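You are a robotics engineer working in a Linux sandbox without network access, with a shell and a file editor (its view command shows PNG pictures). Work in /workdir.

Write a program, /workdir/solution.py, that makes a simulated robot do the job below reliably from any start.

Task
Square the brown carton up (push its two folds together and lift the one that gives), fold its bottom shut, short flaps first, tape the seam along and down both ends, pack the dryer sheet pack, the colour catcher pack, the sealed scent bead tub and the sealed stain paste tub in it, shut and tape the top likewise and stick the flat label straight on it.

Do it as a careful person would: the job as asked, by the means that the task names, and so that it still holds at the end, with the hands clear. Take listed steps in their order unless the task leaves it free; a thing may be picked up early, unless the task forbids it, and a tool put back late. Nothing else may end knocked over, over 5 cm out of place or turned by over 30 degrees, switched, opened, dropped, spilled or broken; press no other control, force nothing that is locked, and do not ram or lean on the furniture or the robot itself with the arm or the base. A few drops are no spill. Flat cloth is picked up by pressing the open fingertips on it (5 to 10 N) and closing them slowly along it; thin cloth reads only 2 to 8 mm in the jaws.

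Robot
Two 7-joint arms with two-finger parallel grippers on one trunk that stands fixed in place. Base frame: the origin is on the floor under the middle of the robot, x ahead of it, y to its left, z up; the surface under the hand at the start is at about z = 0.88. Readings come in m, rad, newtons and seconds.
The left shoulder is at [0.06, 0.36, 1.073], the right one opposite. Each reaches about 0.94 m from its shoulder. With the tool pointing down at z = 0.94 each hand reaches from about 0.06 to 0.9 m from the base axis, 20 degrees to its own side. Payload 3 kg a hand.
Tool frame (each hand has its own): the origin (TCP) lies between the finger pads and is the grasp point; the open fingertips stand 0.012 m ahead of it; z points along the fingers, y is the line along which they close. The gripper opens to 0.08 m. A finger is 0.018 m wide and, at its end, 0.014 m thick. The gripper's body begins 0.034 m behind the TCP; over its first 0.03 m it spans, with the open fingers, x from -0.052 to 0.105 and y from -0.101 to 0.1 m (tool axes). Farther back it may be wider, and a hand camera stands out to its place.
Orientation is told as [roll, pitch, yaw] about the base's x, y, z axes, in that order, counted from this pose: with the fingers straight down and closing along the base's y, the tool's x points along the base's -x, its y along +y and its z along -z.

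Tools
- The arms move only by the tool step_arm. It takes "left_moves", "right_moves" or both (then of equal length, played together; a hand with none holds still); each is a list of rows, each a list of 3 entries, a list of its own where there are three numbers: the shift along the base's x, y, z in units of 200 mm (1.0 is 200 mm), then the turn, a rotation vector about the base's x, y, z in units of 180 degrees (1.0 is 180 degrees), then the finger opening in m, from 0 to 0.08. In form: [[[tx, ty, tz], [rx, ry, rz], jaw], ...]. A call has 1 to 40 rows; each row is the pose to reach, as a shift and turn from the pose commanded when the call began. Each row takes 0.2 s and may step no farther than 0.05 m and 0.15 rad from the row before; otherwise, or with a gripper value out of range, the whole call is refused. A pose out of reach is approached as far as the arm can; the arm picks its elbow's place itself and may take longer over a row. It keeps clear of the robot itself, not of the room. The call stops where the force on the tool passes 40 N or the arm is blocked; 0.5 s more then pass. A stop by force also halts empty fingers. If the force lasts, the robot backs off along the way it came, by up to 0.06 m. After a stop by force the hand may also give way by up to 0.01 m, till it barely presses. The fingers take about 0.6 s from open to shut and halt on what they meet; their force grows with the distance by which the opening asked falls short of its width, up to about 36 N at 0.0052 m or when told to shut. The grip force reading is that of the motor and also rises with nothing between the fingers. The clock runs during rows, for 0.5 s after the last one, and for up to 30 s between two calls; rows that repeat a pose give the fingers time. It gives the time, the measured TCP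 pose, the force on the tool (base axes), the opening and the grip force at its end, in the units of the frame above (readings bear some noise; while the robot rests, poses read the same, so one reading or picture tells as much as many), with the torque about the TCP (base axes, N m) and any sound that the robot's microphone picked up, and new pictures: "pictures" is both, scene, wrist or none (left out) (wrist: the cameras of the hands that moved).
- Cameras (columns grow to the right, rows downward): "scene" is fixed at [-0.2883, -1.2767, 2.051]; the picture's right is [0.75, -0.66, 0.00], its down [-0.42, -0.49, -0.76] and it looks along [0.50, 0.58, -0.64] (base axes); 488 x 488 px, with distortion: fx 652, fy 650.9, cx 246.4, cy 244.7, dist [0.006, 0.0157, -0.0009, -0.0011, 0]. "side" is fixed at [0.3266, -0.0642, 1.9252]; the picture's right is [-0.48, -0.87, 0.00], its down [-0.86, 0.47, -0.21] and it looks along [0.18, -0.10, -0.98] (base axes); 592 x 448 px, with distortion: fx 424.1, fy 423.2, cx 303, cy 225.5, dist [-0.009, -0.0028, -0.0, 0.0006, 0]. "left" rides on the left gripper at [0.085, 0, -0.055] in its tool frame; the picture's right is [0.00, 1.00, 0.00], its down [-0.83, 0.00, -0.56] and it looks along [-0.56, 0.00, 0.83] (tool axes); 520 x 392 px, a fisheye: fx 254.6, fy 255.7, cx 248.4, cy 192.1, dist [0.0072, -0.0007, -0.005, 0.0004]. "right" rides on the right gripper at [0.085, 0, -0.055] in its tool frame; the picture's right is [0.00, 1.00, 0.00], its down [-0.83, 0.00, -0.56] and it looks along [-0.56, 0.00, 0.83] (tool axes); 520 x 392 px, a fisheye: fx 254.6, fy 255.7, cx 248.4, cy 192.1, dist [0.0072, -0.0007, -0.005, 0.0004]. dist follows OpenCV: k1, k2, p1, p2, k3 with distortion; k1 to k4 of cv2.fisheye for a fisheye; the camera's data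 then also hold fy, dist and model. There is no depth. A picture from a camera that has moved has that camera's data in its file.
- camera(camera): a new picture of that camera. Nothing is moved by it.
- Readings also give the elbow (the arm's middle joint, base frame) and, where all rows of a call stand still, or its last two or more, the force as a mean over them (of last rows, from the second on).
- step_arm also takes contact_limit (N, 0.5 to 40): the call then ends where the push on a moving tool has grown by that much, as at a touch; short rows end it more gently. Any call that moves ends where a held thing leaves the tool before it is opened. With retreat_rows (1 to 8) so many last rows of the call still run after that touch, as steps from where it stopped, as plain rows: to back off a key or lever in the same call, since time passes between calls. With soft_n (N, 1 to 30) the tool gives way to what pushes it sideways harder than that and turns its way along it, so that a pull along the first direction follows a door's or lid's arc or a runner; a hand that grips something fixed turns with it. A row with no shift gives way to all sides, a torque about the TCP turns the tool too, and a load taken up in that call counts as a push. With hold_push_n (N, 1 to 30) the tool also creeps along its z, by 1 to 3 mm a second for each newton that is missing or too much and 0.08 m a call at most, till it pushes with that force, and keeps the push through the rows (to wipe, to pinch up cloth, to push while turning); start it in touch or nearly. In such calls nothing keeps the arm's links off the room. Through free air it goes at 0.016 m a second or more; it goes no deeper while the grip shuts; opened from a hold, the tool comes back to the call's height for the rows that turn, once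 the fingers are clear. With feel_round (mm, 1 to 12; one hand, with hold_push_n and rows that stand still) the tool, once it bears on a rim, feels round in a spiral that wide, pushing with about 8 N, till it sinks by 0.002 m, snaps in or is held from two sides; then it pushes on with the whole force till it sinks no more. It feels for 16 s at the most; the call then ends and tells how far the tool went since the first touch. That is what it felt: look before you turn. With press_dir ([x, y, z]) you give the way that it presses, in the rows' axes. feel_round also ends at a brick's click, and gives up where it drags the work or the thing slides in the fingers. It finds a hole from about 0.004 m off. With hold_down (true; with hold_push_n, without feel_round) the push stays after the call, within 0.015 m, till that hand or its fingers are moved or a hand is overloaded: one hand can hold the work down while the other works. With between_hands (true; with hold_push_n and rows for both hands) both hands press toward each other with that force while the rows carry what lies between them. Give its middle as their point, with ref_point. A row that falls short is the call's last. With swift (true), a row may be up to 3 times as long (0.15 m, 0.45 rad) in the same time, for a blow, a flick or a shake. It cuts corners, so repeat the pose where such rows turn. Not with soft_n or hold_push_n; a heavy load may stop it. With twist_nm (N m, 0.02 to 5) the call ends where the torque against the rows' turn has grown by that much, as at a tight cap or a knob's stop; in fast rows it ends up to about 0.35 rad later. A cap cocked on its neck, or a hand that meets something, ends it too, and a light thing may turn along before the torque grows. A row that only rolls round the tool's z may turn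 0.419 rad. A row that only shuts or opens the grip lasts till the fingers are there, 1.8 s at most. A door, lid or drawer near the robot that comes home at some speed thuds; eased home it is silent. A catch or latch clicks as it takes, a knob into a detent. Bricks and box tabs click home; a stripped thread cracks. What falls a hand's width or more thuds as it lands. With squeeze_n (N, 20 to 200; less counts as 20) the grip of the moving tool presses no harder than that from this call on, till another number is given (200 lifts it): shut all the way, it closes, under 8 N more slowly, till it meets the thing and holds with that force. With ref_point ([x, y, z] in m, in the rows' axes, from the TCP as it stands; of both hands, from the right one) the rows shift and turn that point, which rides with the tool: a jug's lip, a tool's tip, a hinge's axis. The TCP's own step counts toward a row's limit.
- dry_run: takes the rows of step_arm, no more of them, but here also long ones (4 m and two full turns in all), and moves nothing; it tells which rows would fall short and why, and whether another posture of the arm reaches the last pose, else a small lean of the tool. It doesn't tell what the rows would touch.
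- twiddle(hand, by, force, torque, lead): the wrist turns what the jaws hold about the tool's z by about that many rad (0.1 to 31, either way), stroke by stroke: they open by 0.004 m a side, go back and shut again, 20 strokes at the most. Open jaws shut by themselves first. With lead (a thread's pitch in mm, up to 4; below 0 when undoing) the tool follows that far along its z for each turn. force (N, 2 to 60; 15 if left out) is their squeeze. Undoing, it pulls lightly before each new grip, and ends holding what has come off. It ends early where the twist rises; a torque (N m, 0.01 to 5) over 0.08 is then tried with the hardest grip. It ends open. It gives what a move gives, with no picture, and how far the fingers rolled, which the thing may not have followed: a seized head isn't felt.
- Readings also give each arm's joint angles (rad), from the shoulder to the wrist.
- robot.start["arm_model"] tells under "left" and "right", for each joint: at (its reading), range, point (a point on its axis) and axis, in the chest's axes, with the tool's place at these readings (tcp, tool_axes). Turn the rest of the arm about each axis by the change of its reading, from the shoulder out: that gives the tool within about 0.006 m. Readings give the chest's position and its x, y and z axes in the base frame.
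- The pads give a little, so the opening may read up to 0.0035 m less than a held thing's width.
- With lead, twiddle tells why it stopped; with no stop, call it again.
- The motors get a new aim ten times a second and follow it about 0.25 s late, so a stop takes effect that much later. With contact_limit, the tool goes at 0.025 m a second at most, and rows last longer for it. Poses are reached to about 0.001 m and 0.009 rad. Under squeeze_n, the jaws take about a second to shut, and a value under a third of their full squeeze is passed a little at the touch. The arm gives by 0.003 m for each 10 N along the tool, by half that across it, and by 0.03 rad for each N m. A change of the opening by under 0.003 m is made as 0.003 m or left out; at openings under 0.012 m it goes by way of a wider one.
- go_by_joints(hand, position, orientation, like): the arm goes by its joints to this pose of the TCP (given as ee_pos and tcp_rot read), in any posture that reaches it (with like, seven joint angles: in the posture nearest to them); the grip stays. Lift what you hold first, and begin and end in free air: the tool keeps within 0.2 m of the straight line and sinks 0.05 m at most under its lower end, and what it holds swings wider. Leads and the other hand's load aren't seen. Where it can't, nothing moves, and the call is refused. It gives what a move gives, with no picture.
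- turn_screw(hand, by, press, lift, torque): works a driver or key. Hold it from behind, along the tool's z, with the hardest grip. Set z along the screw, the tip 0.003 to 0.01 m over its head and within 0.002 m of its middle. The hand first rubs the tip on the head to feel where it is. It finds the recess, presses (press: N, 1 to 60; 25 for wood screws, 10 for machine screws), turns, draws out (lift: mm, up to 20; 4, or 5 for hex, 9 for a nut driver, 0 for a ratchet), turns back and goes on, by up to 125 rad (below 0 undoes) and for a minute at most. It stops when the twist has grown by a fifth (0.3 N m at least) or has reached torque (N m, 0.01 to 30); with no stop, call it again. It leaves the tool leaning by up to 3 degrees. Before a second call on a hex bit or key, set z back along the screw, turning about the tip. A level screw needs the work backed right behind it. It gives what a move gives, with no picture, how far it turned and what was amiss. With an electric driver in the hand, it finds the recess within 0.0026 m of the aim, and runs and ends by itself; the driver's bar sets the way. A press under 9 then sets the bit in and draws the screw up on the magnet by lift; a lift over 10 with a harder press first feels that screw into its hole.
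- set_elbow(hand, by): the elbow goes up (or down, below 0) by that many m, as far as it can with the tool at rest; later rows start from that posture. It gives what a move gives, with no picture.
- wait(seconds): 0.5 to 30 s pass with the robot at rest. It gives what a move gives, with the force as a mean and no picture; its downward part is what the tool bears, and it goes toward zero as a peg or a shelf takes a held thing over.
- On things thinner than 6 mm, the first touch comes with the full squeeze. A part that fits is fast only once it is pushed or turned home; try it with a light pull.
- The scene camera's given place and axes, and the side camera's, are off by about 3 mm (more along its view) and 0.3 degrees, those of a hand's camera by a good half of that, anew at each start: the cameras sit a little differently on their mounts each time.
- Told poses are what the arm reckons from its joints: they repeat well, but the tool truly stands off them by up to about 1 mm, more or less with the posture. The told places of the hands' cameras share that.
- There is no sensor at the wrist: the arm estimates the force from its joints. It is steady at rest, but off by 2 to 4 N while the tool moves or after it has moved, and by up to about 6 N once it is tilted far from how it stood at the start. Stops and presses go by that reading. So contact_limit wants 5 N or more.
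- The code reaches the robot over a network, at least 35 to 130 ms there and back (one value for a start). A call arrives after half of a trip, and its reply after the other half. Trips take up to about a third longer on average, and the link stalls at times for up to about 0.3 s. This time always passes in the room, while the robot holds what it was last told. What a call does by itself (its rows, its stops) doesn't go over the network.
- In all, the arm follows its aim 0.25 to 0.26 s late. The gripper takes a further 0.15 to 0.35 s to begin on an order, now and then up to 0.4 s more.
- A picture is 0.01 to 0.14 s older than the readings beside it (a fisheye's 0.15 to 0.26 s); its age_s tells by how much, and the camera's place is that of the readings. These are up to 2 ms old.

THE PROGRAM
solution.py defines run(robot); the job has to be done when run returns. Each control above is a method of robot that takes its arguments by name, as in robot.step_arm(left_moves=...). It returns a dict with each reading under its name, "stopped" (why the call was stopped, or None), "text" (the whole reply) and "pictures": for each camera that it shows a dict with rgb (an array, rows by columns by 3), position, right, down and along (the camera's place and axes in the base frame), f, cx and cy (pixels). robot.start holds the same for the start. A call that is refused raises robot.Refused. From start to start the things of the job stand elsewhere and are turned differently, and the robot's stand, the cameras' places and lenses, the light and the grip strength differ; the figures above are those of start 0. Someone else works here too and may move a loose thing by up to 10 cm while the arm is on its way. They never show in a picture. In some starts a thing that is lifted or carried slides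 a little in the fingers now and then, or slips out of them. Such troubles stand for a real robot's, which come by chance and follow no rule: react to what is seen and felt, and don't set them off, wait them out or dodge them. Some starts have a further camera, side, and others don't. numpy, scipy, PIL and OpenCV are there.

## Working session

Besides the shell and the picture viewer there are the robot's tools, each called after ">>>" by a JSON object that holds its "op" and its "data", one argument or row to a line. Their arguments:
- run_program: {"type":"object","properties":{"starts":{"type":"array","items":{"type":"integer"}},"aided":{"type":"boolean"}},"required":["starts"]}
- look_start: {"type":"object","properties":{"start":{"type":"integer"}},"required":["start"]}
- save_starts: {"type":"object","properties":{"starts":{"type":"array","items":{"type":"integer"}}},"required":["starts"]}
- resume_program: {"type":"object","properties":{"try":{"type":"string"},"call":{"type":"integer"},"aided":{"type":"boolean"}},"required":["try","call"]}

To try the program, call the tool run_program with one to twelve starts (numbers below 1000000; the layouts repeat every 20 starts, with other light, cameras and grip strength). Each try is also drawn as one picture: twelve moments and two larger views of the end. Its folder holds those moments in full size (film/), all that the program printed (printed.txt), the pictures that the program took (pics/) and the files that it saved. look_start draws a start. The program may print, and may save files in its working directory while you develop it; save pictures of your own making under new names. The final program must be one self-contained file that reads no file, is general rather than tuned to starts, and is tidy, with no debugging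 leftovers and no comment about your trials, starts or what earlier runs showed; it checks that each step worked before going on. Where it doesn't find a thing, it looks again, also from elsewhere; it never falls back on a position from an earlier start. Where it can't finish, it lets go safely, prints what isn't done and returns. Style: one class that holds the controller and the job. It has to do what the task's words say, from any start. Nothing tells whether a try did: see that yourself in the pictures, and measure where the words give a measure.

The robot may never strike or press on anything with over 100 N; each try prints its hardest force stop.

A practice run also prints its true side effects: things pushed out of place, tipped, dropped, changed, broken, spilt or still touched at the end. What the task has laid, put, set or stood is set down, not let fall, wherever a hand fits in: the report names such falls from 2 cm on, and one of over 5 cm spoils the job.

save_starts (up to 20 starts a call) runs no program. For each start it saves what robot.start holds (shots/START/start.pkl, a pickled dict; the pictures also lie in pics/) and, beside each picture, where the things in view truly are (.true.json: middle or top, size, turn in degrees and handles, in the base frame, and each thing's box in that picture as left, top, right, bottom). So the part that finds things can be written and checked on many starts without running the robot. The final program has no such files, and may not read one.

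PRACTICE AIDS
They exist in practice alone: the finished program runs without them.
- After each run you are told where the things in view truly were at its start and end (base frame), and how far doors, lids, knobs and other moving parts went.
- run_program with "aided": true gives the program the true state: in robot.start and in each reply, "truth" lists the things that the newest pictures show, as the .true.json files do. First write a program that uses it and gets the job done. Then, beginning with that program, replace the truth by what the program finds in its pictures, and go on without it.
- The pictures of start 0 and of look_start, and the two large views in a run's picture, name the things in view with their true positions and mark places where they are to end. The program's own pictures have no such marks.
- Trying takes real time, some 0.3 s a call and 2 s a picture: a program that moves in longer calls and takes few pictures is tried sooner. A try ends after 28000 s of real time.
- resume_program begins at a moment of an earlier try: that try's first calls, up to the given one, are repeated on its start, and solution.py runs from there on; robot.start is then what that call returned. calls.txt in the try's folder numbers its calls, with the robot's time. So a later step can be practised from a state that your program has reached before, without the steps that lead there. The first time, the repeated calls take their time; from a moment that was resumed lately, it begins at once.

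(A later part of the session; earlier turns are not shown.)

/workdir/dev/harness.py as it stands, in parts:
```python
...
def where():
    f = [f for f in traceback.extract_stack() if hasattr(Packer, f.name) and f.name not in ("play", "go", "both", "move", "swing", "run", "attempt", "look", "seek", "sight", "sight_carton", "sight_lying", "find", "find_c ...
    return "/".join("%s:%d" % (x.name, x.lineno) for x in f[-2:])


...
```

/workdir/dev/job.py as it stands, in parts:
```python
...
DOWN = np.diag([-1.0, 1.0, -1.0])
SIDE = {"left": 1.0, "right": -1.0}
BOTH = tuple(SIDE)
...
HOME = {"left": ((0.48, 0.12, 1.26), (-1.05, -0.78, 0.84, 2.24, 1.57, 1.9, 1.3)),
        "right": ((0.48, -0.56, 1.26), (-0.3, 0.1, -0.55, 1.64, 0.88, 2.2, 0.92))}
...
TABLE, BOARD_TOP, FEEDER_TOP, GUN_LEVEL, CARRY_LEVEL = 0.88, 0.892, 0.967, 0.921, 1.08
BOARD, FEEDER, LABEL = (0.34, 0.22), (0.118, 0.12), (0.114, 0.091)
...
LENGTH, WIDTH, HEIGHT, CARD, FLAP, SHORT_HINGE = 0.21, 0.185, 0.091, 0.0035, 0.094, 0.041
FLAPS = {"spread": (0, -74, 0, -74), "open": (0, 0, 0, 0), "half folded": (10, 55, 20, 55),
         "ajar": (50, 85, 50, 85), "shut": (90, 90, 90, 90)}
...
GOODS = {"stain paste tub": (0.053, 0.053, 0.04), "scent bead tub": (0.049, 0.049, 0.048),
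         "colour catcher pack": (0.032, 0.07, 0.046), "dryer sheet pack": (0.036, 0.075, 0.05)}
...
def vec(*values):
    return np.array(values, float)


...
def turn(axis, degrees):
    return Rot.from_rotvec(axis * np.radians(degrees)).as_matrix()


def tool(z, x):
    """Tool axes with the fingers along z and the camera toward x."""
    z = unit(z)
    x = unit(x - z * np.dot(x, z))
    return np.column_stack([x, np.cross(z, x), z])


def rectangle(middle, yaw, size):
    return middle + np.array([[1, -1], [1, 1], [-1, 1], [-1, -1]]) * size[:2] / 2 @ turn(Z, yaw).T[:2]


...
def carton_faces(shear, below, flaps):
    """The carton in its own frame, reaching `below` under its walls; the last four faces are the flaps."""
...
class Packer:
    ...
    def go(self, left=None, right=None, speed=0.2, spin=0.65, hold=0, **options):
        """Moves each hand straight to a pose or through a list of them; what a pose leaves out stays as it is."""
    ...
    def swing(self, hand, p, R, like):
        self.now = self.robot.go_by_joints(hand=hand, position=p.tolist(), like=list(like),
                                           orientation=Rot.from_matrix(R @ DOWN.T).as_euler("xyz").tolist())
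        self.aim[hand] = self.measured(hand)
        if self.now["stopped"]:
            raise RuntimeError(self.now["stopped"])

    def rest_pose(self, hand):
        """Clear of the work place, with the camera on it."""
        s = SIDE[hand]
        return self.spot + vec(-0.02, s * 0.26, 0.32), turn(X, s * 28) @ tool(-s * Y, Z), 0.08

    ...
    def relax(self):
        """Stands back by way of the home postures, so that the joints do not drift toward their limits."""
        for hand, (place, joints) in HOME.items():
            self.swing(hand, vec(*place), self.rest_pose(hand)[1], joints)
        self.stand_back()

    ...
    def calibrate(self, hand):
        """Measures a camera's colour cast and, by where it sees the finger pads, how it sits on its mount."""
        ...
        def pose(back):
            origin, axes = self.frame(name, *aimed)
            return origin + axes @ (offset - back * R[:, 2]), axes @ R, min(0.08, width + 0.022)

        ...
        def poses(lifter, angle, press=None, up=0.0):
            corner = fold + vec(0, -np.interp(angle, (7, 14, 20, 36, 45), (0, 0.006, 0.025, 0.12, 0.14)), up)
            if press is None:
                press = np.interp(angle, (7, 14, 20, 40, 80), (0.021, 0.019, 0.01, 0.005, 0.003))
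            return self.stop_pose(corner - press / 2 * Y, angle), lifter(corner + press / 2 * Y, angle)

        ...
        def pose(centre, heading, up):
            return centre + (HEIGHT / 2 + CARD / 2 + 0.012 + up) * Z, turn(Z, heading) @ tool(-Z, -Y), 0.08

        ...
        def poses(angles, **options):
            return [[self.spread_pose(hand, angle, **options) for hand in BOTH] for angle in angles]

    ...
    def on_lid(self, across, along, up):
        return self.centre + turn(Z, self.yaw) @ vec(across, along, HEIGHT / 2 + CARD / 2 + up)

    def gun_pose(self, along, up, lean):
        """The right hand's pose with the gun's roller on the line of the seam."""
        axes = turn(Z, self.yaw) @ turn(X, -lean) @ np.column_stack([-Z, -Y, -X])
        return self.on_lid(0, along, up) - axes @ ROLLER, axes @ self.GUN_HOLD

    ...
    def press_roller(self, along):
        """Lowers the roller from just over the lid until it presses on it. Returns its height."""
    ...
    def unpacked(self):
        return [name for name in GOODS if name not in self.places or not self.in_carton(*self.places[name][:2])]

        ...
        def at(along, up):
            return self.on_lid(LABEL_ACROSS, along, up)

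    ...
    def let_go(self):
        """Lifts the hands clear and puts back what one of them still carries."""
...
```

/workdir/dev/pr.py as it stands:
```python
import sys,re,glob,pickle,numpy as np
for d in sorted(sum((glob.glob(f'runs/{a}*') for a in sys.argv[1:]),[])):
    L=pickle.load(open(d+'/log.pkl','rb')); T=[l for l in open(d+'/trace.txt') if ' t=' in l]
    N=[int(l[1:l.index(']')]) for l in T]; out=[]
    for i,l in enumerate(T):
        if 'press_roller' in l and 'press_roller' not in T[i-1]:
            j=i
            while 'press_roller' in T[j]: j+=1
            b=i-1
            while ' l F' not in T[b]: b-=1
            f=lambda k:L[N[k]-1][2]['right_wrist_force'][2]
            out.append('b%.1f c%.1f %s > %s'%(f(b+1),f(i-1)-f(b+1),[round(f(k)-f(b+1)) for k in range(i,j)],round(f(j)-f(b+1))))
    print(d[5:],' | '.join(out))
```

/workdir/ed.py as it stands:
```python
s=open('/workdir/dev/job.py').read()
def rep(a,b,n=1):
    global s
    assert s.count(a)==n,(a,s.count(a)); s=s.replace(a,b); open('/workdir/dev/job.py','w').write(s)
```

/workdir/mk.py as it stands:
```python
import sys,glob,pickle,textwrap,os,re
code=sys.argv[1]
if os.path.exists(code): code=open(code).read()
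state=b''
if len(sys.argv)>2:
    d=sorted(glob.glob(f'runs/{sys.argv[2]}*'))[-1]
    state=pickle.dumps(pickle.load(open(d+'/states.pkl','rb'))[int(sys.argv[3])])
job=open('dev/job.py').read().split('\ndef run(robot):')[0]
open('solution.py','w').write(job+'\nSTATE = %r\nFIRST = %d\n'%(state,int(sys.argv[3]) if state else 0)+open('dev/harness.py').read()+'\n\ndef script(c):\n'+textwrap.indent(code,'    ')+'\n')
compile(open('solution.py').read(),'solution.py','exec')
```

```bash
cd /workdir && cat > /tmp/e.py <<'EOF'
from ed import rep
rep('''GOOD_MATCH, DIM_MATCH = 0.42, 0.25      # in the open, and inside the carton
''','''
# How well an outline has to match: as a rule, inside the carton, and where only light and dark tell it.
GOOD_MATCH, DIM_MATCH, GREY_MATCH = 0.42, 0.25, {"not dark": 0.33, "bright": 0.53}
''')
rep('''        if match < (DIM_MATCH if name in GOODS and name not in self.unpacked() else GOOD_MATCH):
''','''        packed = name in GOODS and name not in self.unpacked()
        if match < (DIM_MATCH if packed else GREY_MATCH.get(colour, GOOD_MATCH)):
''')
rep('''        if match < 0.5 or not any(np.all(np.abs(flaps - FLAPS[state]) < (25, 45, 25, 45)) for state in states):
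''','''        if match < GOOD_MATCH or not any(np.all(np.abs(flaps - FLAPS[state]) < (25, 45, 25, 45)) for state in states):
''')
rep('''        for hand, (place, joints) in HOME.items():
            self.swing(hand, vec(*place), self.rest_pose(hand)[1], joints)
''','''        for hand in sorted(BOTH, key=lambda hand: SIDE[hand] * (self.aim[hand][0] - self.spot)[1] > 0):
            place, joints = HOME[hand]
            self.swing(hand, vec(*place), self.rest_pose(hand)[1], joints)
''')
rep('''        """Stands back by way of the home postures, so that the joints do not drift toward their limits."""
''','''        """Stands back by way of the home postures, which unwind the joints; a hand that reaches across goes first."""
''')
rep('''    def press_roller(self, along):
        """Lowers the roller from just over the lid until it presses on it. Returns its height."""
        hanging = self.now["right_wrist_force"][2]
        for up in np.arange(0.011, 0, -0.001):
            self.go(right=self.gun_pose(along, up, -10), speed=0.02)
            if self.now["right_wrist_force"][2] - hanging > 9:
''','''    def press_roller(self, along, hanging):
        """Lowers the roller until the lid takes up the gun's `hanging` force and more. Returns its height."""
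        enough = min(self.now["right_wrist_force"][2] + 9, hanging + 12)
        for up in np.arange(0.012, -0.005, -0.001):
            self.go(right=self.gun_pose(along, up, -10), speed=0.02)
            if self.now["right_wrist_force"][2] > enough:
''')
rep('''        """Lowers the roller until the lid takes up the gun's `hanging` force and more. Returns its height."""
''','''        """Lowers the roller until it presses on the lid, given the upward force in free air. Returns its height."""
''')
rep('''        self.go(right=[halfway, beside])
''','''        self.go(right=[halfway, beside])
        hanging = self.now["right_wrist_force"][2]
''')
rep("self.press_roller(-0.097)","self.press_roller(-0.097, hanging)")
rep('''    def attempt(self, step):
        for _ in range(3):
            try:
                step()
                return True
            except (RuntimeError, self.robot.Refused) as trouble:
                print(f"Trouble: {trouble}.")
            try:
                self.let_go()
                self.go(*((vec(*p[:2], max(p[2], TABLE + 0.34)), None, 0.08) for p, _ in self.aim.values()))
                self.relax()
            except (RuntimeError, self.robot.Refused) as trouble:
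                print(f"The hands do not come clear: {trouble}.")
                break
        return False
''','''    def come_clear(self):
        self.let_go()
        self.go(*((vec(*p[:2], max(p[2], TABLE + 0.34)), None, 0.08) for p, _ in self.aim.values()))
        self.relax()

    def works(self, action):
        try:
            action()
        except (RuntimeError, self.robot.Refused) as trouble:
            print(f"Trouble: {trouble}.")
            return False
        return True

    def attempt(self, step):
        """Tries a step up to three times. Says whether it worked."""
        for _ in range(3):
            if self.works(step):
                return True
            if not any(self.works(self.come_clear) for _ in range(2)):
                raise RuntimeError("the hands do not come clear")
        return False
''')
rep('''    def run(self):
        for hand in BOTH:
            self.calibrate(hand)
        steps = self.steps()
        while steps and self.attempt(steps[0][1]):
            steps.pop(0)
''','''    def work_through(self, steps):
        for hand in BOTH:
            self.calibrate(hand)
        while steps and self.attempt(steps[0][1]):
            steps.pop(0)

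    def run(self):
        steps = self.steps()
        self.works(lambda: self.work_through(steps))
''')
EOF
PYTHONPATH=. python3 /tmp/e.py; awk 'length>120{print FILENAME":"NR": "$0}' dev/job.py; head -c 1200 runs/072*/calls.txt; ls runs/072*; cat mock.py | head -60
```

```text
dev/job.py:565:         self.go(right=[poses(push, 6, -0.016, 0.07)[1], poses(fork, 5, -0.016, 0.07)[1], poses(fork, 5, -0.016, 0.02)[1]])
dev/job.py:576:         self.go(right=[(wall + vec(0, -0.06, 0.14), DOWN), (wall + vec(0, -0.055, 0.07), turn(X, -25) @ tool(Y, Z), 0.06)])
dev/job.py:604:             return self.squeeze_poses(at + turn(Y, angle) @ grip, rolls[0] + angle, np.interp(share, (0, 1), tilts), gap)
dev/job.py:648:             self.go(right=[pose(self.centre + t * shift + 0.015 * (turn(Z, 360 * rounds * t) @ Y - Y), self.yaw + t * by, -0.005)
dev/job.py:839:                 *(self.centre + carton_faces(0, self.below, self.flaps - vec(0, give, 0, give))[-4:] @ turn(Z, self.yaw).T),
dev/job.py:993:             self.go(right=[(self.aim["right"][0] + 0.011 * Z,), (at(along, 0.022),), (at(along, 0.011),)], speed=0.03, hold=3)
1 3.8 s step_arm
2 3.9 s camera
3 4.0 s camera
4 8.1 s step_arm
5 8.2 s camera
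6 12.4 s step_arm
7 12.4 s camera
8 12.6 s camera
9 14.9 s step_arm
10 16.6 s step_arm
11 18.8 s step_arm
12 19.9 s step_arm
13 21.7 s step_arm
14 21.8 s camera
15 21.9 s camera
16 26.0 s step_arm
17 29.6 s step_arm
18 33.5 s step_arm
19 36.9 s step_arm
20 40.9 s step_arm
21 43.9 s step_arm
22 46.9 s step_arm
23 49.5 s step_arm
24 52.3 s step_arm
25 59.7 s step_arm
26 62.7 s step_arm
27 88.3 s wait
28 92.1 s step_arm
29 93.5 s step_arm
30 97.7 s step_arm
31 101.9 s step_arm
32 104.0 s step_arm
33 104.1 s camera
34 104.3 s camera
35 108.3 s step_arm
36 112.0 s step_arm
37 113.5 s step_arm
38 115.6 s step_arm
39 116.6 s step_arm
40 120.8 s step_arm
41 122.5 s step_arm
42 124.0 s step_arm
43 125.6 s step_arm
44 128.0 s go_by_joints
45 129.1 s go_by_joints
46 130.7 s step_arm
47 130.8 s camera
48 130.9 s camera
49 134.6 s step_arm
50 137.4 s step_arm
51 139.2 s step_arm
52 142.4 s step_arm
53 144.4 s step_arm
54 150.0 s step_arm
55 154.6 s step_arm
56 157.0 s step_arm
57 159.0 s step_arm
58 163.0 s step_arm
59 164.6 s step_arm
60 167.8 s step_arm
61 167.9 s camera
62 168.0 s camera
63 174.8 s step_arm
64 177calls.txt
film
film.png
pics
printed.txt
solution.py
"""offline kinematic check of dev/job.py: python3 mock.py [verbose]"""
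import sys,traceback; sys.path[:0]=['/workdir','/workdir/dev']
import numpy as np, ak
from job import *
np.set_printoptions(precision=2,suppress=True,linewidth=190)
def rz(a): c,s=np.cos(a),np.sin(a); return np.array([[c,-s,0],[s,c,0],[0,0,1]])
def ry(a): c,s=np.cos(a),np.sin(a); return np.array([[c,0,s],[0,1,0],[-s,0,c]])
def fkj(h,q):
    s=-1 if h=='left' else 1; o=ak.SH(h); R=np.eye(3); P=[];A=[]
    for i,(off,ax) in enumerate(((None,2),(None,1),(None,2),((.0825,0,.316),1),((-.0825,0,.384),2),(None,1),((-.088,0,0),2))):
        if off: o=o+R@off
        P.append(o);A.append(R[:,ax]*(s if ax==2 else 1)); R=R@(rz(s*q[i]) if ax==2 else ry(q[i]))
    p=o+R[:,2]*.207; A=np.array(A)
    return p,R,np.vstack([np.cross(A,p-np.array(P)).T,A.T])
def solve(h,q,p,R):
    for k in range(30):
        p0,R0,J=fkj(h,q); D=R@R0.T
        e=np.r_[p-p0,(D[2,1]-D[1,2])/2,(D[0,2]-D[2,0])/2,(D[1,0]-D[0,1])/2]
        if np.abs(e).max()<1e-4: return q,0
        w=np.ones(7)
        for _ in range(3):
            Jw=J*w; dq=Jw.T@np.linalg.solve(Jw@Jw.T+1e-5*np.eye(6),e*(0.5 if k<2 else 1))
            bad=(q+dq>ak.HI)|(q+dq<ak.LO)
            if not (bad&(w>0)).any(): break
            w[bad]=0
        q=np.clip(q+dq*min(1,.2/np.abs(dq).max()),ak.LO,ak.HI)
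    return q,np.abs(e).max()
class Fake:
    Refused=ValueError; held=0
    def __init__(s,dx,dy):
        s.d=vec(dx,dy,0); s.q={}; s.jaw={h:.08 for h in SIDE}; s.rows=[]; s.t=0
        for h,y in (('left',.1),('right',-.36)):
            Q=ak.iks(h,vec(.55,y+dy,1.18),DOWN); Q=Q[np.abs(Q[:,0])<1.5]
            s.q[h]=solve(h,Q[(np.abs(Q[:,2]-.1)+np.abs(Q[:,4])).argmin()],vec(.55,y+dy,1.18),DOWN)[0]
        s.start=s.read()
    def read(s):
        r=dict(stopped=None,text='heard: rip',clock=s.t)
        for h in SIDE:
            p,R,_=fkj(h,s.q[h]); r.update({h+'_ee_pos':p,h+'_tcp_rot':Rot.from_matrix(R@DOWN.T).as_euler('xyz'),h+'_wrist_force':[0,0,0],h+'_gripper_width':max(s.jaw[h],s.held),h+'_joint angles':s.q[h]})
        return r
    def where(s):
        f=[f for f in traceback.extract_stack() if f.filename.endswith('job.py') and f.name not in('play','go','both','move','swing','stand_back')]
        return '%s:%d'%(f[-1].name,f[-1].lineno) if f else 'x'
    def step_arm(s,**k):
        base={h:fkj(h,s.q[h])[:2] for h in SIDE}; hs=[h for h in SIDE if h+'_moves' in k]; w=s.where()
        for i in range(len(k[hs[0]+'_moves'])):
            err={h:0 for h in SIDE}; jump=dict(err)
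            for h in hs:
                t,r,s.jaw[h]=k[h+'_moves'][i]; old=s.q[h]
                s.q[h],err[h]=solve(h,s.q[h],base[h][0]+.2*np.array(t),Rot.from_rotvec(np.pi*np.array(r)).as_matrix()@base[h][1]); jump[h]=np.abs(old-s.q[h]).max()
            s.rows.append((w,hs,dict(s.q),err,jump)); s.t+=.2
        s.t+=.6
        return s.read()
    def wait(s,seconds): s.t+=seconds; return s.read()
    def go_by_joints(s,hand,position,orientation,like):
        R=Rot.from_euler('xyz',orientation).as_matrix()@DOWN; q=np.array(like,float)
        p0,R0,_=fkj(hand,q); rv=Rot.from_matrix(R@R0.T).as_rotvec()
        for t in np.linspace(0,1,20): q,e=solve(hand,q,p0+t*(position-p0),Rot.from_rotvec(t*rv).as_matrix()@R0)
        s.q[hand]=q; s.t+=3; return s.read()
exec(open('/workdir/dev/mockfind.py').read())
```

```bash
cd /workdir && cat > /tmp/e.py <<'EOF'
from ed import rep
rep('''        self.go(right=[poses(push, 6, -0.016, 0.07)[1], poses(fork, 5, -0.016, 0.07)[1], poses(fork, 5, -0.016, 0.02)[1]])
''','''        self.go(right=[poses(push, 6, -0.016, 0.07)[1]] + [poses(fork, 5, -0.016, up)[1] for up in (0.07, 0.02)])
''')
rep('''        wall = fold + vec(0, -0.14 - LENGTH - CARD, 0.09)
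        self.go(right=[(wall + vec(0, -0.06, 0.14), DOWN), (wall + vec(0, -0.055, 0.07), turn(X, -25) @ tool(Y, Z), 0.06)])
''','''        wall, nudger = fold + vec(0, -0.14 - LENGTH - CARD, 0.09), turn(X, -25) @ tool(Y, Z)
        self.go(right=[(wall + vec(0, -0.06, 0.14), DOWN), (wall + vec(0, -0.055, 0.07), nudger, 0.06)])
''')
rep('''            angle = share * (rolls[1] - rolls[0])
''','''            angle, tilt = share * (rolls[1] - rolls[0]), np.interp(share, (0, 1), tilts)
''')
rep("rolls[0] + angle, np.interp(share, (0, 1), tilts), gap)","rolls[0] + angle, tilt, gap)")
rep('''        def pose(centre, heading, up):
            return centre + (HEIGHT / 2 + CARD / 2 + 0.012 + up) * Z, turn(Z, heading) @ tool(-Z, -Y), 0.08
''','''        def pose(share, up):
            circling = 0.015 * (turn(Z, 360 * rounds * share) @ Y - Y)
            return (self.on_lid(0, 0, 0.012 + up) + share * shift + circling,
                    turn(Z, self.yaw + share * by) @ tool(-Z, -Y), 0.08)
''')
rep('''            self.go(right=[above, pose(self.centre, self.yaw, 0.08)])
            self.go(right=pose(self.centre, self.yaw, 0.006), speed=0.05)
            self.go(right=pose(self.centre, self.yaw, -0.005), speed=0.012)
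            self.go(right=[pose(self.centre + t * shift + 0.015 * (turn(Z, 360 * rounds * t) @ Y - Y), self.yaw + t * by, -0.005)
                           for t in np.linspace(0, 1, 10 * rounds + 1)[1:]], speed=0.1)
            self.go(right=pose(self.centre + shift, self.yaw + by, 0.08), speed=0.06)
''','''            self.go(right=[above, pose(0, 0.08)])
            self.go(right=pose(0, 0.006), speed=0.05)
            self.go(right=pose(0, -0.005), speed=0.012)
            self.go(right=[pose(share, -0.005) for share in np.linspace(0, 1, 10 * rounds + 1)[1:]], speed=0.1)
            self.go(right=pose(1, 0.08), speed=0.06)
''')
rep('''        return [rectangle(label, yaw, LABEL), rectangle(label + 0.026 * axes[:, 0], yaw, FEEDER),
                *(self.centre + carton_faces(0, self.below, self.flaps - vec(0, give, 0, give))[-4:] @ turn(Z, self.yaw).T),
''','''        flaps = carton_faces(0, self.below, self.flaps - vec(0, give, 0, give))[-4:]
        return [rectangle(label, yaw, LABEL), rectangle(label + 0.026 * axes[:, 0], yaw, FEEDER),
                *(self.centre + flaps @ turn(Z, self.yaw).T),
''')
rep('''            self.go(right=[(self.aim["right"][0] + 0.011 * Z,), (at(along, 0.022),), (at(along, 0.011),)], speed=0.03, hold=3)
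''','''            dab = [(self.aim["right"][0] + 0.011 * Z,), (at(along, 0.022),), (at(along, 0.011),)]
            self.go(right=dab, speed=0.03, hold=3)
''')
rep("return match > 0.5 and abs(shear)","return match > GOOD_MATCH and abs(shear)")
EOF
PYTHONPATH=. python3 /tmp/e.py; awk 'length>120{print FILENAME":"NR": "$0}' dev/job.py; python3 -m pyflakes dev/job.py 2>&1 | head; sed -i 's/"run", "attempt", "look"/"run", "attempt", "works", "look"/' dev/harness.py; python3 mk.py "c.part(0)"; cp dev/job.py dev/job_085.py
```

```text
python3.13: No module named pyflakes
```

>>> {"op": "run_program", "data": {
  "starts": [72,503,75,76,77,78,79,80,81,90],
  "aided": true
}}

```text
start 72: the program ran to its end; ended at 1033 s after 441 calls; force stops 0; side effects: none; picture: runs/086_start72/film.png
truly, at the start (base frame, m): brown carton middle [0.588, -0.122, 0.882], turned -88.0 degrees; dryer sheet pack middle [0.563, 0.227, 0.917], turned -90.0 degrees; brown carton inside top [0.549, -0.124, 0.976], turned -88.0 degrees; colour catcher pack middle [0.564, 0.117, 0.915], turned -90.0 degrees; sealed scent bead tub middle [0.483, 0.227, 0.916], turned -90.0 degrees; sealed stain paste tub middle [0.484, 0.117, 0.912], turned -90.0 degrees; flat label middle [0.683, 0.173, 0.967], turned -90.0 degrees; supplies work board middle [0.608, 0.173, 0.886], turned -90.0 degrees; label feeder middle [0.709, 0.173, 0.929], turned -90.0 degrees; brown carton back wall middle [0.594, -0.307, 0.892], turned to 178.0 degrees (shut 90.0, open 0.0); brown carton left wall middle [0.588, -0.11, 0.889], turned to 2.0 degrees (shut 90.0, open 0.0); brown carton back top flap middle [0.687, -0.304, 0.892], turned to 0.0 degrees (shut 90.0, open 0.0); brown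 carton back bottom flap middle [0.502, -0.31, 0.892], turned to 0.0 degrees (shut 90.0, open 0.0); brown carton left top flap middle [0.677, -0.107, 0.889], turned to 0.0 degrees (shut 90.0, open 0.0); brown carton right top flap middle [0.683, -0.317, 0.885], turned to -0.0 degrees (shut 90.0, open 0.0); brown carton left bottom flap middle [0.499, -0.112, 0.889], turned to 0.0 degrees (shut 90.0, open 0.0)
truly, at the end (base frame, m): brown carton middle [0.56, -0.063, 0.927], turned -15.0 degrees; dryer sheet pack middle [0.561, -0.203, 0.912], turned -105.0 degrees; brown carton inside top [0.536, -0.154, 0.888], turned -15.0 degrees; sealed scent bead tub middle [0.589, -0.125, 0.911], turned 30.0 degrees; flat label middle [0.546, -0.114, 0.975], turned -106.0 degrees; brown carton right top flap middle [0.594, -0.169, 0.969], turned to 89.9 degrees (shut 90.0, open 0.0); brown carton front top flap middle [0.548, -0.108, 0.973], turned to 90.2 degrees (shut 90.0, open 0.0); brown carton back top flap middle [0.524, -0.2, 0.973], turned to 90.2 degrees (shut 90.0, open 0.0); brown carton left top flap middle [0.478, -0.139, 0.969], turned to 89.9 degrees (shut 90.0, open 0.0); brown carton right wall middle [0.639, -0.181, 0.927], turned to 89.9 degrees (shut 90.0, open 0.0); brown carton left wall middle [0.432, -0.128, 0.927], turned to 89.9 degrees (shut 90.0, open 0.0); brown carton right bottom flap middle [0.594, -0.169, 0.885], turned to 89.7 degrees (shut 90.0, open 0.0); brown carton back wall middle [0.512, -0.246, 0.927], turned to 90.1 degrees (shut 90.0, open 0.0); brown carton front bottom flap middle [0.548, -0.108, 0.882], turned to 90.0 degrees (shut 90.0, open 0.0); brown carton back bottom flap middle [0.524, -0.2, 0.882], turned to 90.0 degrees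 (shut 90.0, open 0.0); brown carton left bottom flap middle [0.478, -0.139, 0.885], turned to 89.7 degrees (shut 90.0, open 0.0)
truly, parts that move: brown carton back wall turns from 90 (shut) to 0 (open) degrees: 178 at the start, 46.8 to 178 on the way, 90.1 at the end; brown carton left wall turns from 90 (shut) to 0 (open) degrees: 2 at the start, 2 to 133.2 on the way, 89.9 at the end; brown carton back top flap turns from 90 (shut) to 0 (open) degrees: 0 at the start, -1.9 to 90.3 on the way, 90.2 at the end; brown carton back bottom flap turns from 90 (shut) to 0 (open) degrees: 0 at the start, 0 to 90.3 on the way, 90 at the end; brown carton left top flap turns from 90 (shut) to 0 (open) degrees: 0 at the start, -122.3 to 90 on the way, 89.9 at the end; brown carton right top flap turns from 90 (shut) to 0 (open) degrees: -0 at the start, -122.3 to 91.6 on the way, 89.9 at the end; brown carton left bottom flap turns from 90 (shut) to 0 (open) degrees: 0 at the start, 0 to 90 on the way, 89.7 at the end; brown carton right bottom flap turns from 90 (shut) to 0 (open) degrees: -0 at the start, -0 to 90 on the way, 89.7 at the end
Done.

start 503: the program ran to its end; ended at 1013 s after 448 calls; force stops 0; side effects: none; picture: runs/086_start503/film.png
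truly, at the start (base frame, m): brown carton middle [0.581, -0.131, 0.882], turned -94.0 degrees; dryer sheet pack middle [0.584, 0.226, 0.917], turned -90.0 degrees; brown carton inside top [0.541, -0.128, 0.976], turned -94.0 degrees; colour catcher pack middle [0.583, 0.116, 0.915], turned -90.0 degrees; sealed scent bead tub middle [0.504, 0.227, 0.916], turned -90.0 degrees; sealed stain paste tub middle [0.503, 0.117, 0.912], turned -90.0 degrees; flat label middle [0.703, 0.171, 0.967], turned -90.0 degrees; brown carton back wall middle [0.569, -0.315, 0.892], turned to 178.0 degrees (shut 90.0, open 0.0); brown carton left wall middle [0.582, -0.118, 0.889], turned to 2.0 degrees (shut 90.0, open 0.0); label feeder middle [0.729, 0.171, 0.929], turned -90.0 degrees; brown carton right wall middle [0.568, -0.328, 0.885], turned to 2.0 degrees (shut 90.0, open 0.0); brown carton left bottom flap middle [0.493, -0.112, 0.889], turned to 0.0 degrees (shut 90.0, open 0.0); brown carton back bottom flap middle [0.477, -0.309, 0.892], turned to 0.0 degrees (shut 90.0, open 0.0); brown carton left top flap middle [0.67, -0.124, 0.889], turned to 0.0 degrees (shut 90.0, open 0.0); brown carton back top flap middle [0.662, -0.321, 0.892], turned to 0.0 degrees (shut 90.0, open 0.0); supplies work board middle [0.628, 0.171, 0.886], turned -90.0 degrees
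truly, at the end (base frame, m): brown carton middle [0.548, -0.062, 0.927], turned -10.0 degrees; dryer sheet pack middle [0.561, -0.2, 0.912], turned -100.0 degrees; brown carton inside top [0.532, -0.155, 0.888], turned -10.0 degrees; colour catcher pack middle [0.491, -0.187, 0.91], turned 80.0 degrees; sealed scent bead tub middle [0.582, -0.122, 0.911], turned 35.0 degrees; sealed stain paste tub middle [0.498, -0.107, 0.907], turned -59.0 degrees; flat label middle [0.537, -0.11, 0.975], turned -101.0 degrees; brown carton right top flap middle [0.592, -0.165, 0.969], turned to 90.0 degrees (shut 90.0, open 0.0); brown carton front top flap middle [0.54, -0.108, 0.973], turned to 90.2 degrees (shut 90.0, open 0.0); brown carton back top flap middle [0.525, -0.202, 0.973], turned to 90.2 degrees (shut 90.0, open 0.0); brown carton left top flap middle [0.474, -0.145, 0.969], turned to 90.0 degrees (shut 90.0, open 0.0); brown carton right wall middle [0.638, -0.173, 0.927], turned to 89.9 degrees (shut 90.0, open 0.0); brown carton left wall middle [0.427, -0.137, 0.927], turned to 89.9 degrees (shut 90.0, open 0.0); brown carton back wall middle [0.517, -0.248, 0.927], turned to 90.1 degrees (shut 90.0, open 0.0); brown carton front bottom flap middle [0.54, -0.108, 0.882], turned to 90.0 degrees (shut 90.0, open 0.0); brown carton back bottom flap middle [0.525, -0.202, 0.882], turned to 90.0 degrees (shut 90.0, open 0.0)
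truly, parts that move: brown carton back wall turns from 90 (shut) to 0 (open) degrees: 178 at the start, 47 to 178 on the way, 90.1 at the end; brown carton left wall turns from 90 (shut) to 0 (open) degrees: 2 at the start, 2 to 133 on the way, 89.9 at the end; brown carton right wall turns from 90 (shut) to 0 (open) degrees: 2 at the start, 2 to 133 on the way, 89.9 at the end; brown carton left bottom flap turns from 90 (shut) to 0 (open) degrees: 0 at the start, 0 to 90 on the way, 89.7 at the end; brown carton back bottom flap turns from 90 (shut) to 0 (open) degrees: 0 at the start, 0 to 90.3 on the way, 90 at the end; brown carton left top flap turns from 90 (shut) to 0 (open) degrees: 0 at the start, -121.1 to 91.4 on the way, 90 at the end; brown carton back top flap turns from 90 (shut) to 0 (open) degrees: 0 at the start, -1.5 to 90.3 on the way, 90.2 at the end; brown carton right bottom flap turns from 90 (shut) to 0 (open) degrees: -0 at the start, -0 to 90 on the way, 89.7 at the end
Done.

start 75: the program ran to its end; ended at 994 s after 447 calls; force stops 0; side effects: none; picture: runs/086_start75/film.png
truly, at the start (base frame, m): brown carton middle [0.585, -0.135, 0.882], turned -90.0 degrees; dryer sheet pack middle [0.57, 0.175, 0.917], turned -90.0 degrees; brown carton inside top [0.545, -0.135, 0.976], turned -90.0 degrees; colour catcher pack middle [0.57, 0.065, 0.915], turned -90.0 degrees; sealed scent bead tub middle [0.49, 0.175, 0.916], turned -90.0 degrees; sealed stain paste tub middle [0.49, 0.065, 0.912], turned -90.0 degrees; flat label middle [0.69, 0.12, 0.967], turned -90.0 degrees; label feeder middle [0.716, 0.12, 0.929], turned -90.0 degrees; supplies work board middle [0.615, 0.12, 0.886], turned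 -90.0 degrees; brown carton back bottom flap middle [0.493, -0.32, 0.892], turned to 0.0 degrees (shut 90.0, open 0.0); brown carton right bottom flap middle [0.496, -0.332, 0.885], turned to -0.0 degrees (shut 90.0, open 0.0); brown carton left bottom flap middle [0.496, -0.122, 0.889], turned to 0.0 degrees (shut 90.0, open 0.0); brown carton back wall middle [0.585, -0.32, 0.892], turned to 178.0 degrees (shut 90.0, open 0.0); brown carton front bottom flap middle [0.492, -0.135, 0.882], turned to 0.0 degrees (shut 90.0, open 0.0); brown carton right wall middle [0.585, -0.332, 0.885], turned to 2.0 degrees (shut 90.0, open 0.0); brown carton left wall middle [0.585, -0.122, 0.889], turned to 2.0 degrees (shut 90.0, open 0.0)
truly, at the end (base frame, m): brown carton middle [0.544, -0.112, 0.927], turned -9.0 degrees; dryer sheet pack middle [0.561, -0.254, 0.912], turned 81.0 degrees; brown carton inside top [0.53, -0.205, 0.888], turned -9.0 degrees; colour catcher pack middle [0.488, -0.24, 0.91], turned 81.0 degrees; sealed scent bead tub middle [0.578, -0.176, 0.911], turned -69.0 degrees; sealed stain paste tub middle [0.495, -0.159, 0.907], turned 18.0 degrees; flat label middle [0.539, -0.163, 0.975], turned -99.0 degrees; brown carton right top flap middle [0.589, -0.214, 0.969], turned to 89.9 degrees (shut 90.0, open 0.0); brown carton front top flap middle [0.537, -0.158, 0.973], turned to 90.2 degrees (shut 90.0, open 0.0); brown carton back top flap middle [0.522, -0.252, 0.973], turned to 90.2 degrees (shut 90.0, open 0.0); brown carton left top flap middle [0.47, -0.195, 0.969], turned to 89.9 degrees (shut 90.0, open 0.0); brown carton right wall middle [0.635, -0.221, 0.927], turned to 89.9 degrees (shut 90.0, open 0.0); brown carton left wall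 middle [0.424, -0.188, 0.927], turned to 89.9 degrees (shut 90.0, open 0.0); brown carton back wall middle [0.515, -0.298, 0.927], turned to 90.1 degrees (shut 90.0, open 0.0); brown carton front bottom flap middle [0.537, -0.158, 0.882], turned to 90.0 degrees (shut 90.0, open 0.0); brown carton back bottom flap middle [0.522, -0.252, 0.882], turned to 90.0 degrees (shut 90.0, open 0.0)
truly, parts that move: brown carton back bottom flap turns from 90 (shut) to 0 (open) degrees: 0 at the start, 0 to 90.3 on the way, 90 at the end; brown carton right bottom flap turns from 90 (shut) to 0 (open) degrees: -0 at the start, -0 to 90 on the way, 89.7 at the end; brown carton left bottom flap turns from 90 (shut) to 0 (open) degrees: 0 at the start, 0 to 90 on the way, 89.7 at the end; brown carton back wall turns from 90 (shut) to 0 (open) degrees: 178 at the start, 47.6 to 178 on the way, 90.1 at the end; brown carton front bottom flap turns from 90 (shut) to 0 (open) degrees: 0 at the start, 0 to 90.3 on the way, 90 at the end; brown carton right wall turns from 90 (shut) to 0 (open) degrees: 2 at the start, 2 to 132.4 on the way, 89.9 at the end; brown carton left wall turns from 90 (shut) to 0 (open) degrees: 2 at the start, 2 to 132.4 on the way, 89.9 at the end; brown carton left top flap turns from 90 (shut) to 0 (open) degrees: 0 at the start, -121.3 to 90.4 on the way, 89.9 at the end
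Done.

start 76: the program ran to its end; ended at 1123 s after 505 calls; force stops 0; side effects: none; picture: runs/086_start76/film.png
truly, at the start (base frame, m): brown carton middle [0.574, -0.226, 0.882], turned -84.0 degrees; dryer sheet pack middle [0.57, 0.075, 0.917], turned -90.0 degrees; brown carton inside top [0.535, -0.23, 0.976], turned -84.0 degrees; colour catcher pack middle [0.57, -0.035, 0.915], turned -90.0 degrees; sealed scent bead tub middle [0.49, 0.075, 0.916], turned -90.0 degrees; sealed stain paste tub middle [0.49, -0.035, 0.912], turned -90.0 degrees; flat label middle [0.69, 0.02, 0.967], turned -90.0 degrees; brown carton back wall middle [0.595, -0.409, 0.892], turned to 178.0 degrees (shut 90.0, open 0.0); brown carton back bottom flap middle [0.503, -0.42, 0.892], turned to 0.0 degrees (shut 90.0, open 0.0); brown carton back top flap middle [0.687, -0.399, 0.892], turned to 0.0 degrees (shut 90.0, open 0.0); brown carton left wall middle [0.573, -0.213, 0.889], turned to 2.0 degrees (shut 90.0, open 0.0); brown carton left bottom flap middle [0.485, -0.223, 0.889], turned to 0.0 degrees (shut 90.0, open 0.0); brown carton front bottom flap middle [0.482, -0.236, 0.882], turned to 0.0 degrees (shut 90.0, open 0.0); brown carton left top flap middle [0.661, -0.203, 0.889], turned to 0.0 degrees (shut 90.0, open 0.0); brown carton front top flap middle [0.666, -0.215, 0.882], turned to 0.0 degrees (shut 90.0, open 0.0); carton leaflet middle [0.856, -0.316, 1.013], turned -90.0 degrees
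truly, at the end (base frame, m): brown carton middle [0.544, -0.212, 0.927], turned -8.0 degrees; dryer sheet pack middle [0.563, -0.349, 0.912], turned 82.0 degrees; brown carton inside top [0.531, -0.305, 0.888], turned -8.0 degrees; colour catcher pack middle [0.49, -0.34, 0.91], turned 82.0 degrees; sealed scent bead tub middle [0.579, -0.274, 0.911], turned -29.0 degrees; sealed stain paste tub middle [0.498, -0.26, 0.907], turned -57.0 degrees; flat label middle [0.541, -0.264, 0.975], turned -99.0 degrees; brown carton right top flap middle [0.59, -0.313, 0.969], turned to 89.9 degrees (shut 90.0, open 0.0); brown carton front top flap middle [0.538, -0.258, 0.973], turned to 90.2 degrees (shut 90.0, open 0.0); brown carton back top flap middle [0.525, -0.352, 0.973], turned to 90.2 degrees (shut 90.0, open 0.0); brown carton left top flap middle [0.472, -0.297, 0.969], turned to 89.9 degrees (shut 90.0, open 0.0); brown carton right wall middle [0.637, -0.32, 0.927], turned to 89.8 degrees (shut 90.0, open 0.0); brown carton left wall middle [0.425, -0.29, 0.927], turned to 89.8 degrees (shut 90.0, open 0.0); brown carton back wall middle [0.518, -0.398, 0.927], turned to 90.2 degrees (shut 90.0, open 0.0); brown carton front bottom flap middle [0.538, -0.258, 0.882], turned to 90.0 degrees (shut 90.0, open 0.0); brown carton back bottom flap middle [0.525, -0.352, 0.882], turned to 90.0 degrees (shut 90.0, open 0.0)
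truly, parts that move: brown carton back wall turns from 90 (shut) to 0 (open) degrees: 178 at the start, 46.7 to 178 on the way, 90.2 at the end; brown carton back bottom flap turns from 90 (shut) to 0 (open) degrees: 0 at the start, 0 to 90.3 on the way, 90 at the end; brown carton back top flap turns from 90 (shut) to 0 (open) degrees: 0 at the start, -2.2 to 90.3 on the way, 90.2 at the end; brown carton left wall turns from 90 (shut) to 0 (open) degrees: 2 at the start, 2 to 133.3 on the way, 89.8 at the end; brown carton left bottom flap turns from 90 (shut) to 0 (open) degrees: 0 at the start, 0 to 90 on the way, 89.7 at the end; brown carton front bottom flap turns from 90 (shut) to 0 (open) degrees: 0 at the start, 0 to 90.3 on the way, 90 at the end; brown carton left top flap turns from 90 (shut) to 0 (open) degrees: 0 at the start, -121.2 to 92 on the way, 89.9 at the end; brown carton front top flap turns from 90 (shut) to 0 (open) degrees: 0 at the start, -3.8 to 90.3 on the way, 90.2 at the end
Trouble: stopped in row 5 (right hand): the held thing left the tool; the commanded pose is now the measured one.
Trouble: the scent bead tub has moved.
Trouble: stopped in row 5 (right hand): the held thing left the tool; the commanded pose is now the measured one.
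Done.

start 77: the program ran to its end; ended at 1027 s after 443 calls; force stops 0; side effects: none; picture: runs/086_start77/film.png
truly, at the start (base frame, m): brown carton middle [0.543, -0.065, 0.882], turned -87.0 degrees; dryer sheet pack middle [0.57, 0.225, 0.917], turned -90.0 degrees; brown carton inside top [0.504, -0.067, 0.976], turned -87.0 degrees; colour catcher pack middle [0.57, 0.115, 0.915], turned -90.0 degrees; sealed scent bead tub middle [0.49, 0.225, 0.916], turned -90.0 degrees; sealed stain paste tub middle [0.49, 0.115, 0.912], turned -90.0 degrees; flat label middle [0.69, 0.17, 0.967], turned -90.0 degrees; brown carton back wall middle [0.552, -0.25, 0.892], turned to 178.0 degrees (shut 90.0, open 0.0); brown carton back top flap middle [0.644, -0.245, 0.892], turned to 0.0 degrees (shut 90.0, open 0.0); brown carton right wall middle [0.552, -0.262, 0.885], turned to 2.0 degrees (shut 90.0, open 0.0); brown carton right top flap middle [0.641, -0.258, 0.885], turned to -0.0 degrees (shut 90.0, open 0.0); brown carton back bottom flap middle [0.459, -0.254, 0.892], turned to 0.0 degrees (shut 90.0, open 0.0); brown carton right bottom flap middle [0.464, -0.266, 0.885], turned to -0.0 degrees (shut 90.0, open 0.0); brown carton left wall middle [0.543, -0.052, 0.889], turned to 2.0 degrees (shut 90.0, open 0.0); brown carton left top flap middle [0.631, -0.048, 0.889], turned to 0.0 degrees (shut 90.0, open 0.0); brown carton front top flap middle [0.636, -0.061, 0.882], turned to 0.0 degrees (shut 90.0, open 0.0)
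truly, at the end (base frame, m): brown carton middle [0.551, -0.063, 0.927], turned -10.0 degrees; dryer sheet pack middle [0.564, -0.201, 0.912], turned -100.0 degrees; brown carton inside top [0.535, -0.156, 0.888], turned -10.0 degrees; colour catcher pack middle [0.493, -0.187, 0.91], turned 80.0 degrees; sealed scent bead tub middle [0.584, -0.125, 0.911], turned 35.0 degrees; sealed stain paste tub middle [0.502, -0.11, 0.907], turned -71.0 degrees; flat label middle [0.541, -0.114, 0.975], turned -100.0 degrees; brown carton right top flap middle [0.594, -0.166, 0.969], turned to 90.0 degrees (shut 90.0, open 0.0); brown carton front top flap middle [0.543, -0.109, 0.973], turned to 90.2 degrees (shut 90.0, open 0.0); brown carton back top flap middle [0.527, -0.202, 0.973], turned to 90.2 degrees (shut 90.0, open 0.0); brown carton left top flap middle [0.476, -0.145, 0.969], turned to 90.0 degrees (shut 90.0, open 0.0); brown carton right wall middle [0.64, -0.174, 0.927], turned to 89.9 degrees (shut 90.0, open 0.0); brown carton left wall middle [0.429, -0.138, 0.927], turned to 89.9 degrees (shut 90.0, open 0.0); brown carton back wall middle [0.519, -0.249, 0.927], turned to 90.1 degrees (shut 90.0, open 0.0); brown carton front bottom flap middle [0.543, -0.109, 0.882], turned to 90.0 degrees (shut 90.0, open 0.0); brown carton back bottom flap middle [0.527, -0.202, 0.882], turned to 90.0 degrees (shut 90.0, open 0.0)
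truly, parts that move: brown carton back wall turns from 90 (shut) to 0 (open) degrees: 178 at the start, 46.9 to 178 on the way, 90.1 at the end; brown carton back top flap turns from 90 (shut) to 0 (open) degrees: 0 at the start, -1.6 to 90.3 on the way, 90.2 at the end; brown carton right wall turns from 90 (shut) to 0 (open) degrees: 2 at the start, 2 to 133.1 on the way, 89.9 at the end; brown carton right top flap turns from 90 (shut) to 0 (open) degrees: -0 at the start, -122.6 to 91.2 on the way, 90 at the end; brown carton back bottom flap turns from 90 (shut) to 0 (open) degrees: 0 at the start, 0 to 90.3 on the way, 90 at the end; brown carton right bottom flap turns from 90 (shut) to 0 (open) degrees: -0 at the start, -0 to 90 on the way, 89.7 at the end; brown carton left wall turns from 90 (shut) to 0 (open) degrees: 2 at the start, 2 to 133.1 on the way, 89.9 at the end; brown carton left top flap turns from 90 (shut) to 0 (open) degrees: 0 at the start, -121.7 to 91 on the way, 90 at the end
Done.

start 78: the program ran to its end; ended at 1000 s after 446 calls; force stops 0; side effects: none; picture: runs/086_start78/film.png
truly, at the start (base frame, m): brown carton middle [0.485, -0.085, 0.882], turned -90.0 degrees; dryer sheet pack middle [0.47, 0.225, 0.917], turned -90.0 degrees; brown carton inside top [0.445, -0.085, 0.976], turned -90.0 degrees; colour catcher pack middle [0.47, 0.115, 0.915], turned -90.0 degrees; sealed scent bead tub middle [0.39, 0.225, 0.916], turned -90.0 degrees; sealed stain paste tub middle [0.39, 0.115, 0.912], turned -90.0 degrees; flat label middle [0.59, 0.17, 0.967], turned -90.0 degrees; carton leaflet middle [0.756, -0.166, 1.013], turned -90.0 degrees; brown carton back top flap middle [0.578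, -0.27, 0.892], turned to 0.0 degrees (shut 90.0, open 0.0); label feeder middle [0.616, 0.17, 0.929], turned -90.0 degrees; brown carton right top flap middle [0.574, -0.282, 0.885], turned to -0.0 degrees (shut 90.0, open 0.0); brown carton back wall middle [0.485, -0.27, 0.892], turned to 178.0 degrees (shut 90.0, open 0.0); brown carton right wall middle [0.485, -0.283, 0.885], turned to 2.0 degrees (shut 90.0, open 0.0); brown carton left top flap middle [0.574, -0.072, 0.889], turned to 0.0 degrees (shut 90.0, open 0.0); brown carton front top flap middle [0.578, -0.085, 0.882], turned to 0.0 degrees (shut 90.0, open 0.0); supplies work board middle [0.515, 0.17, 0.886], turned -90.0 degrees
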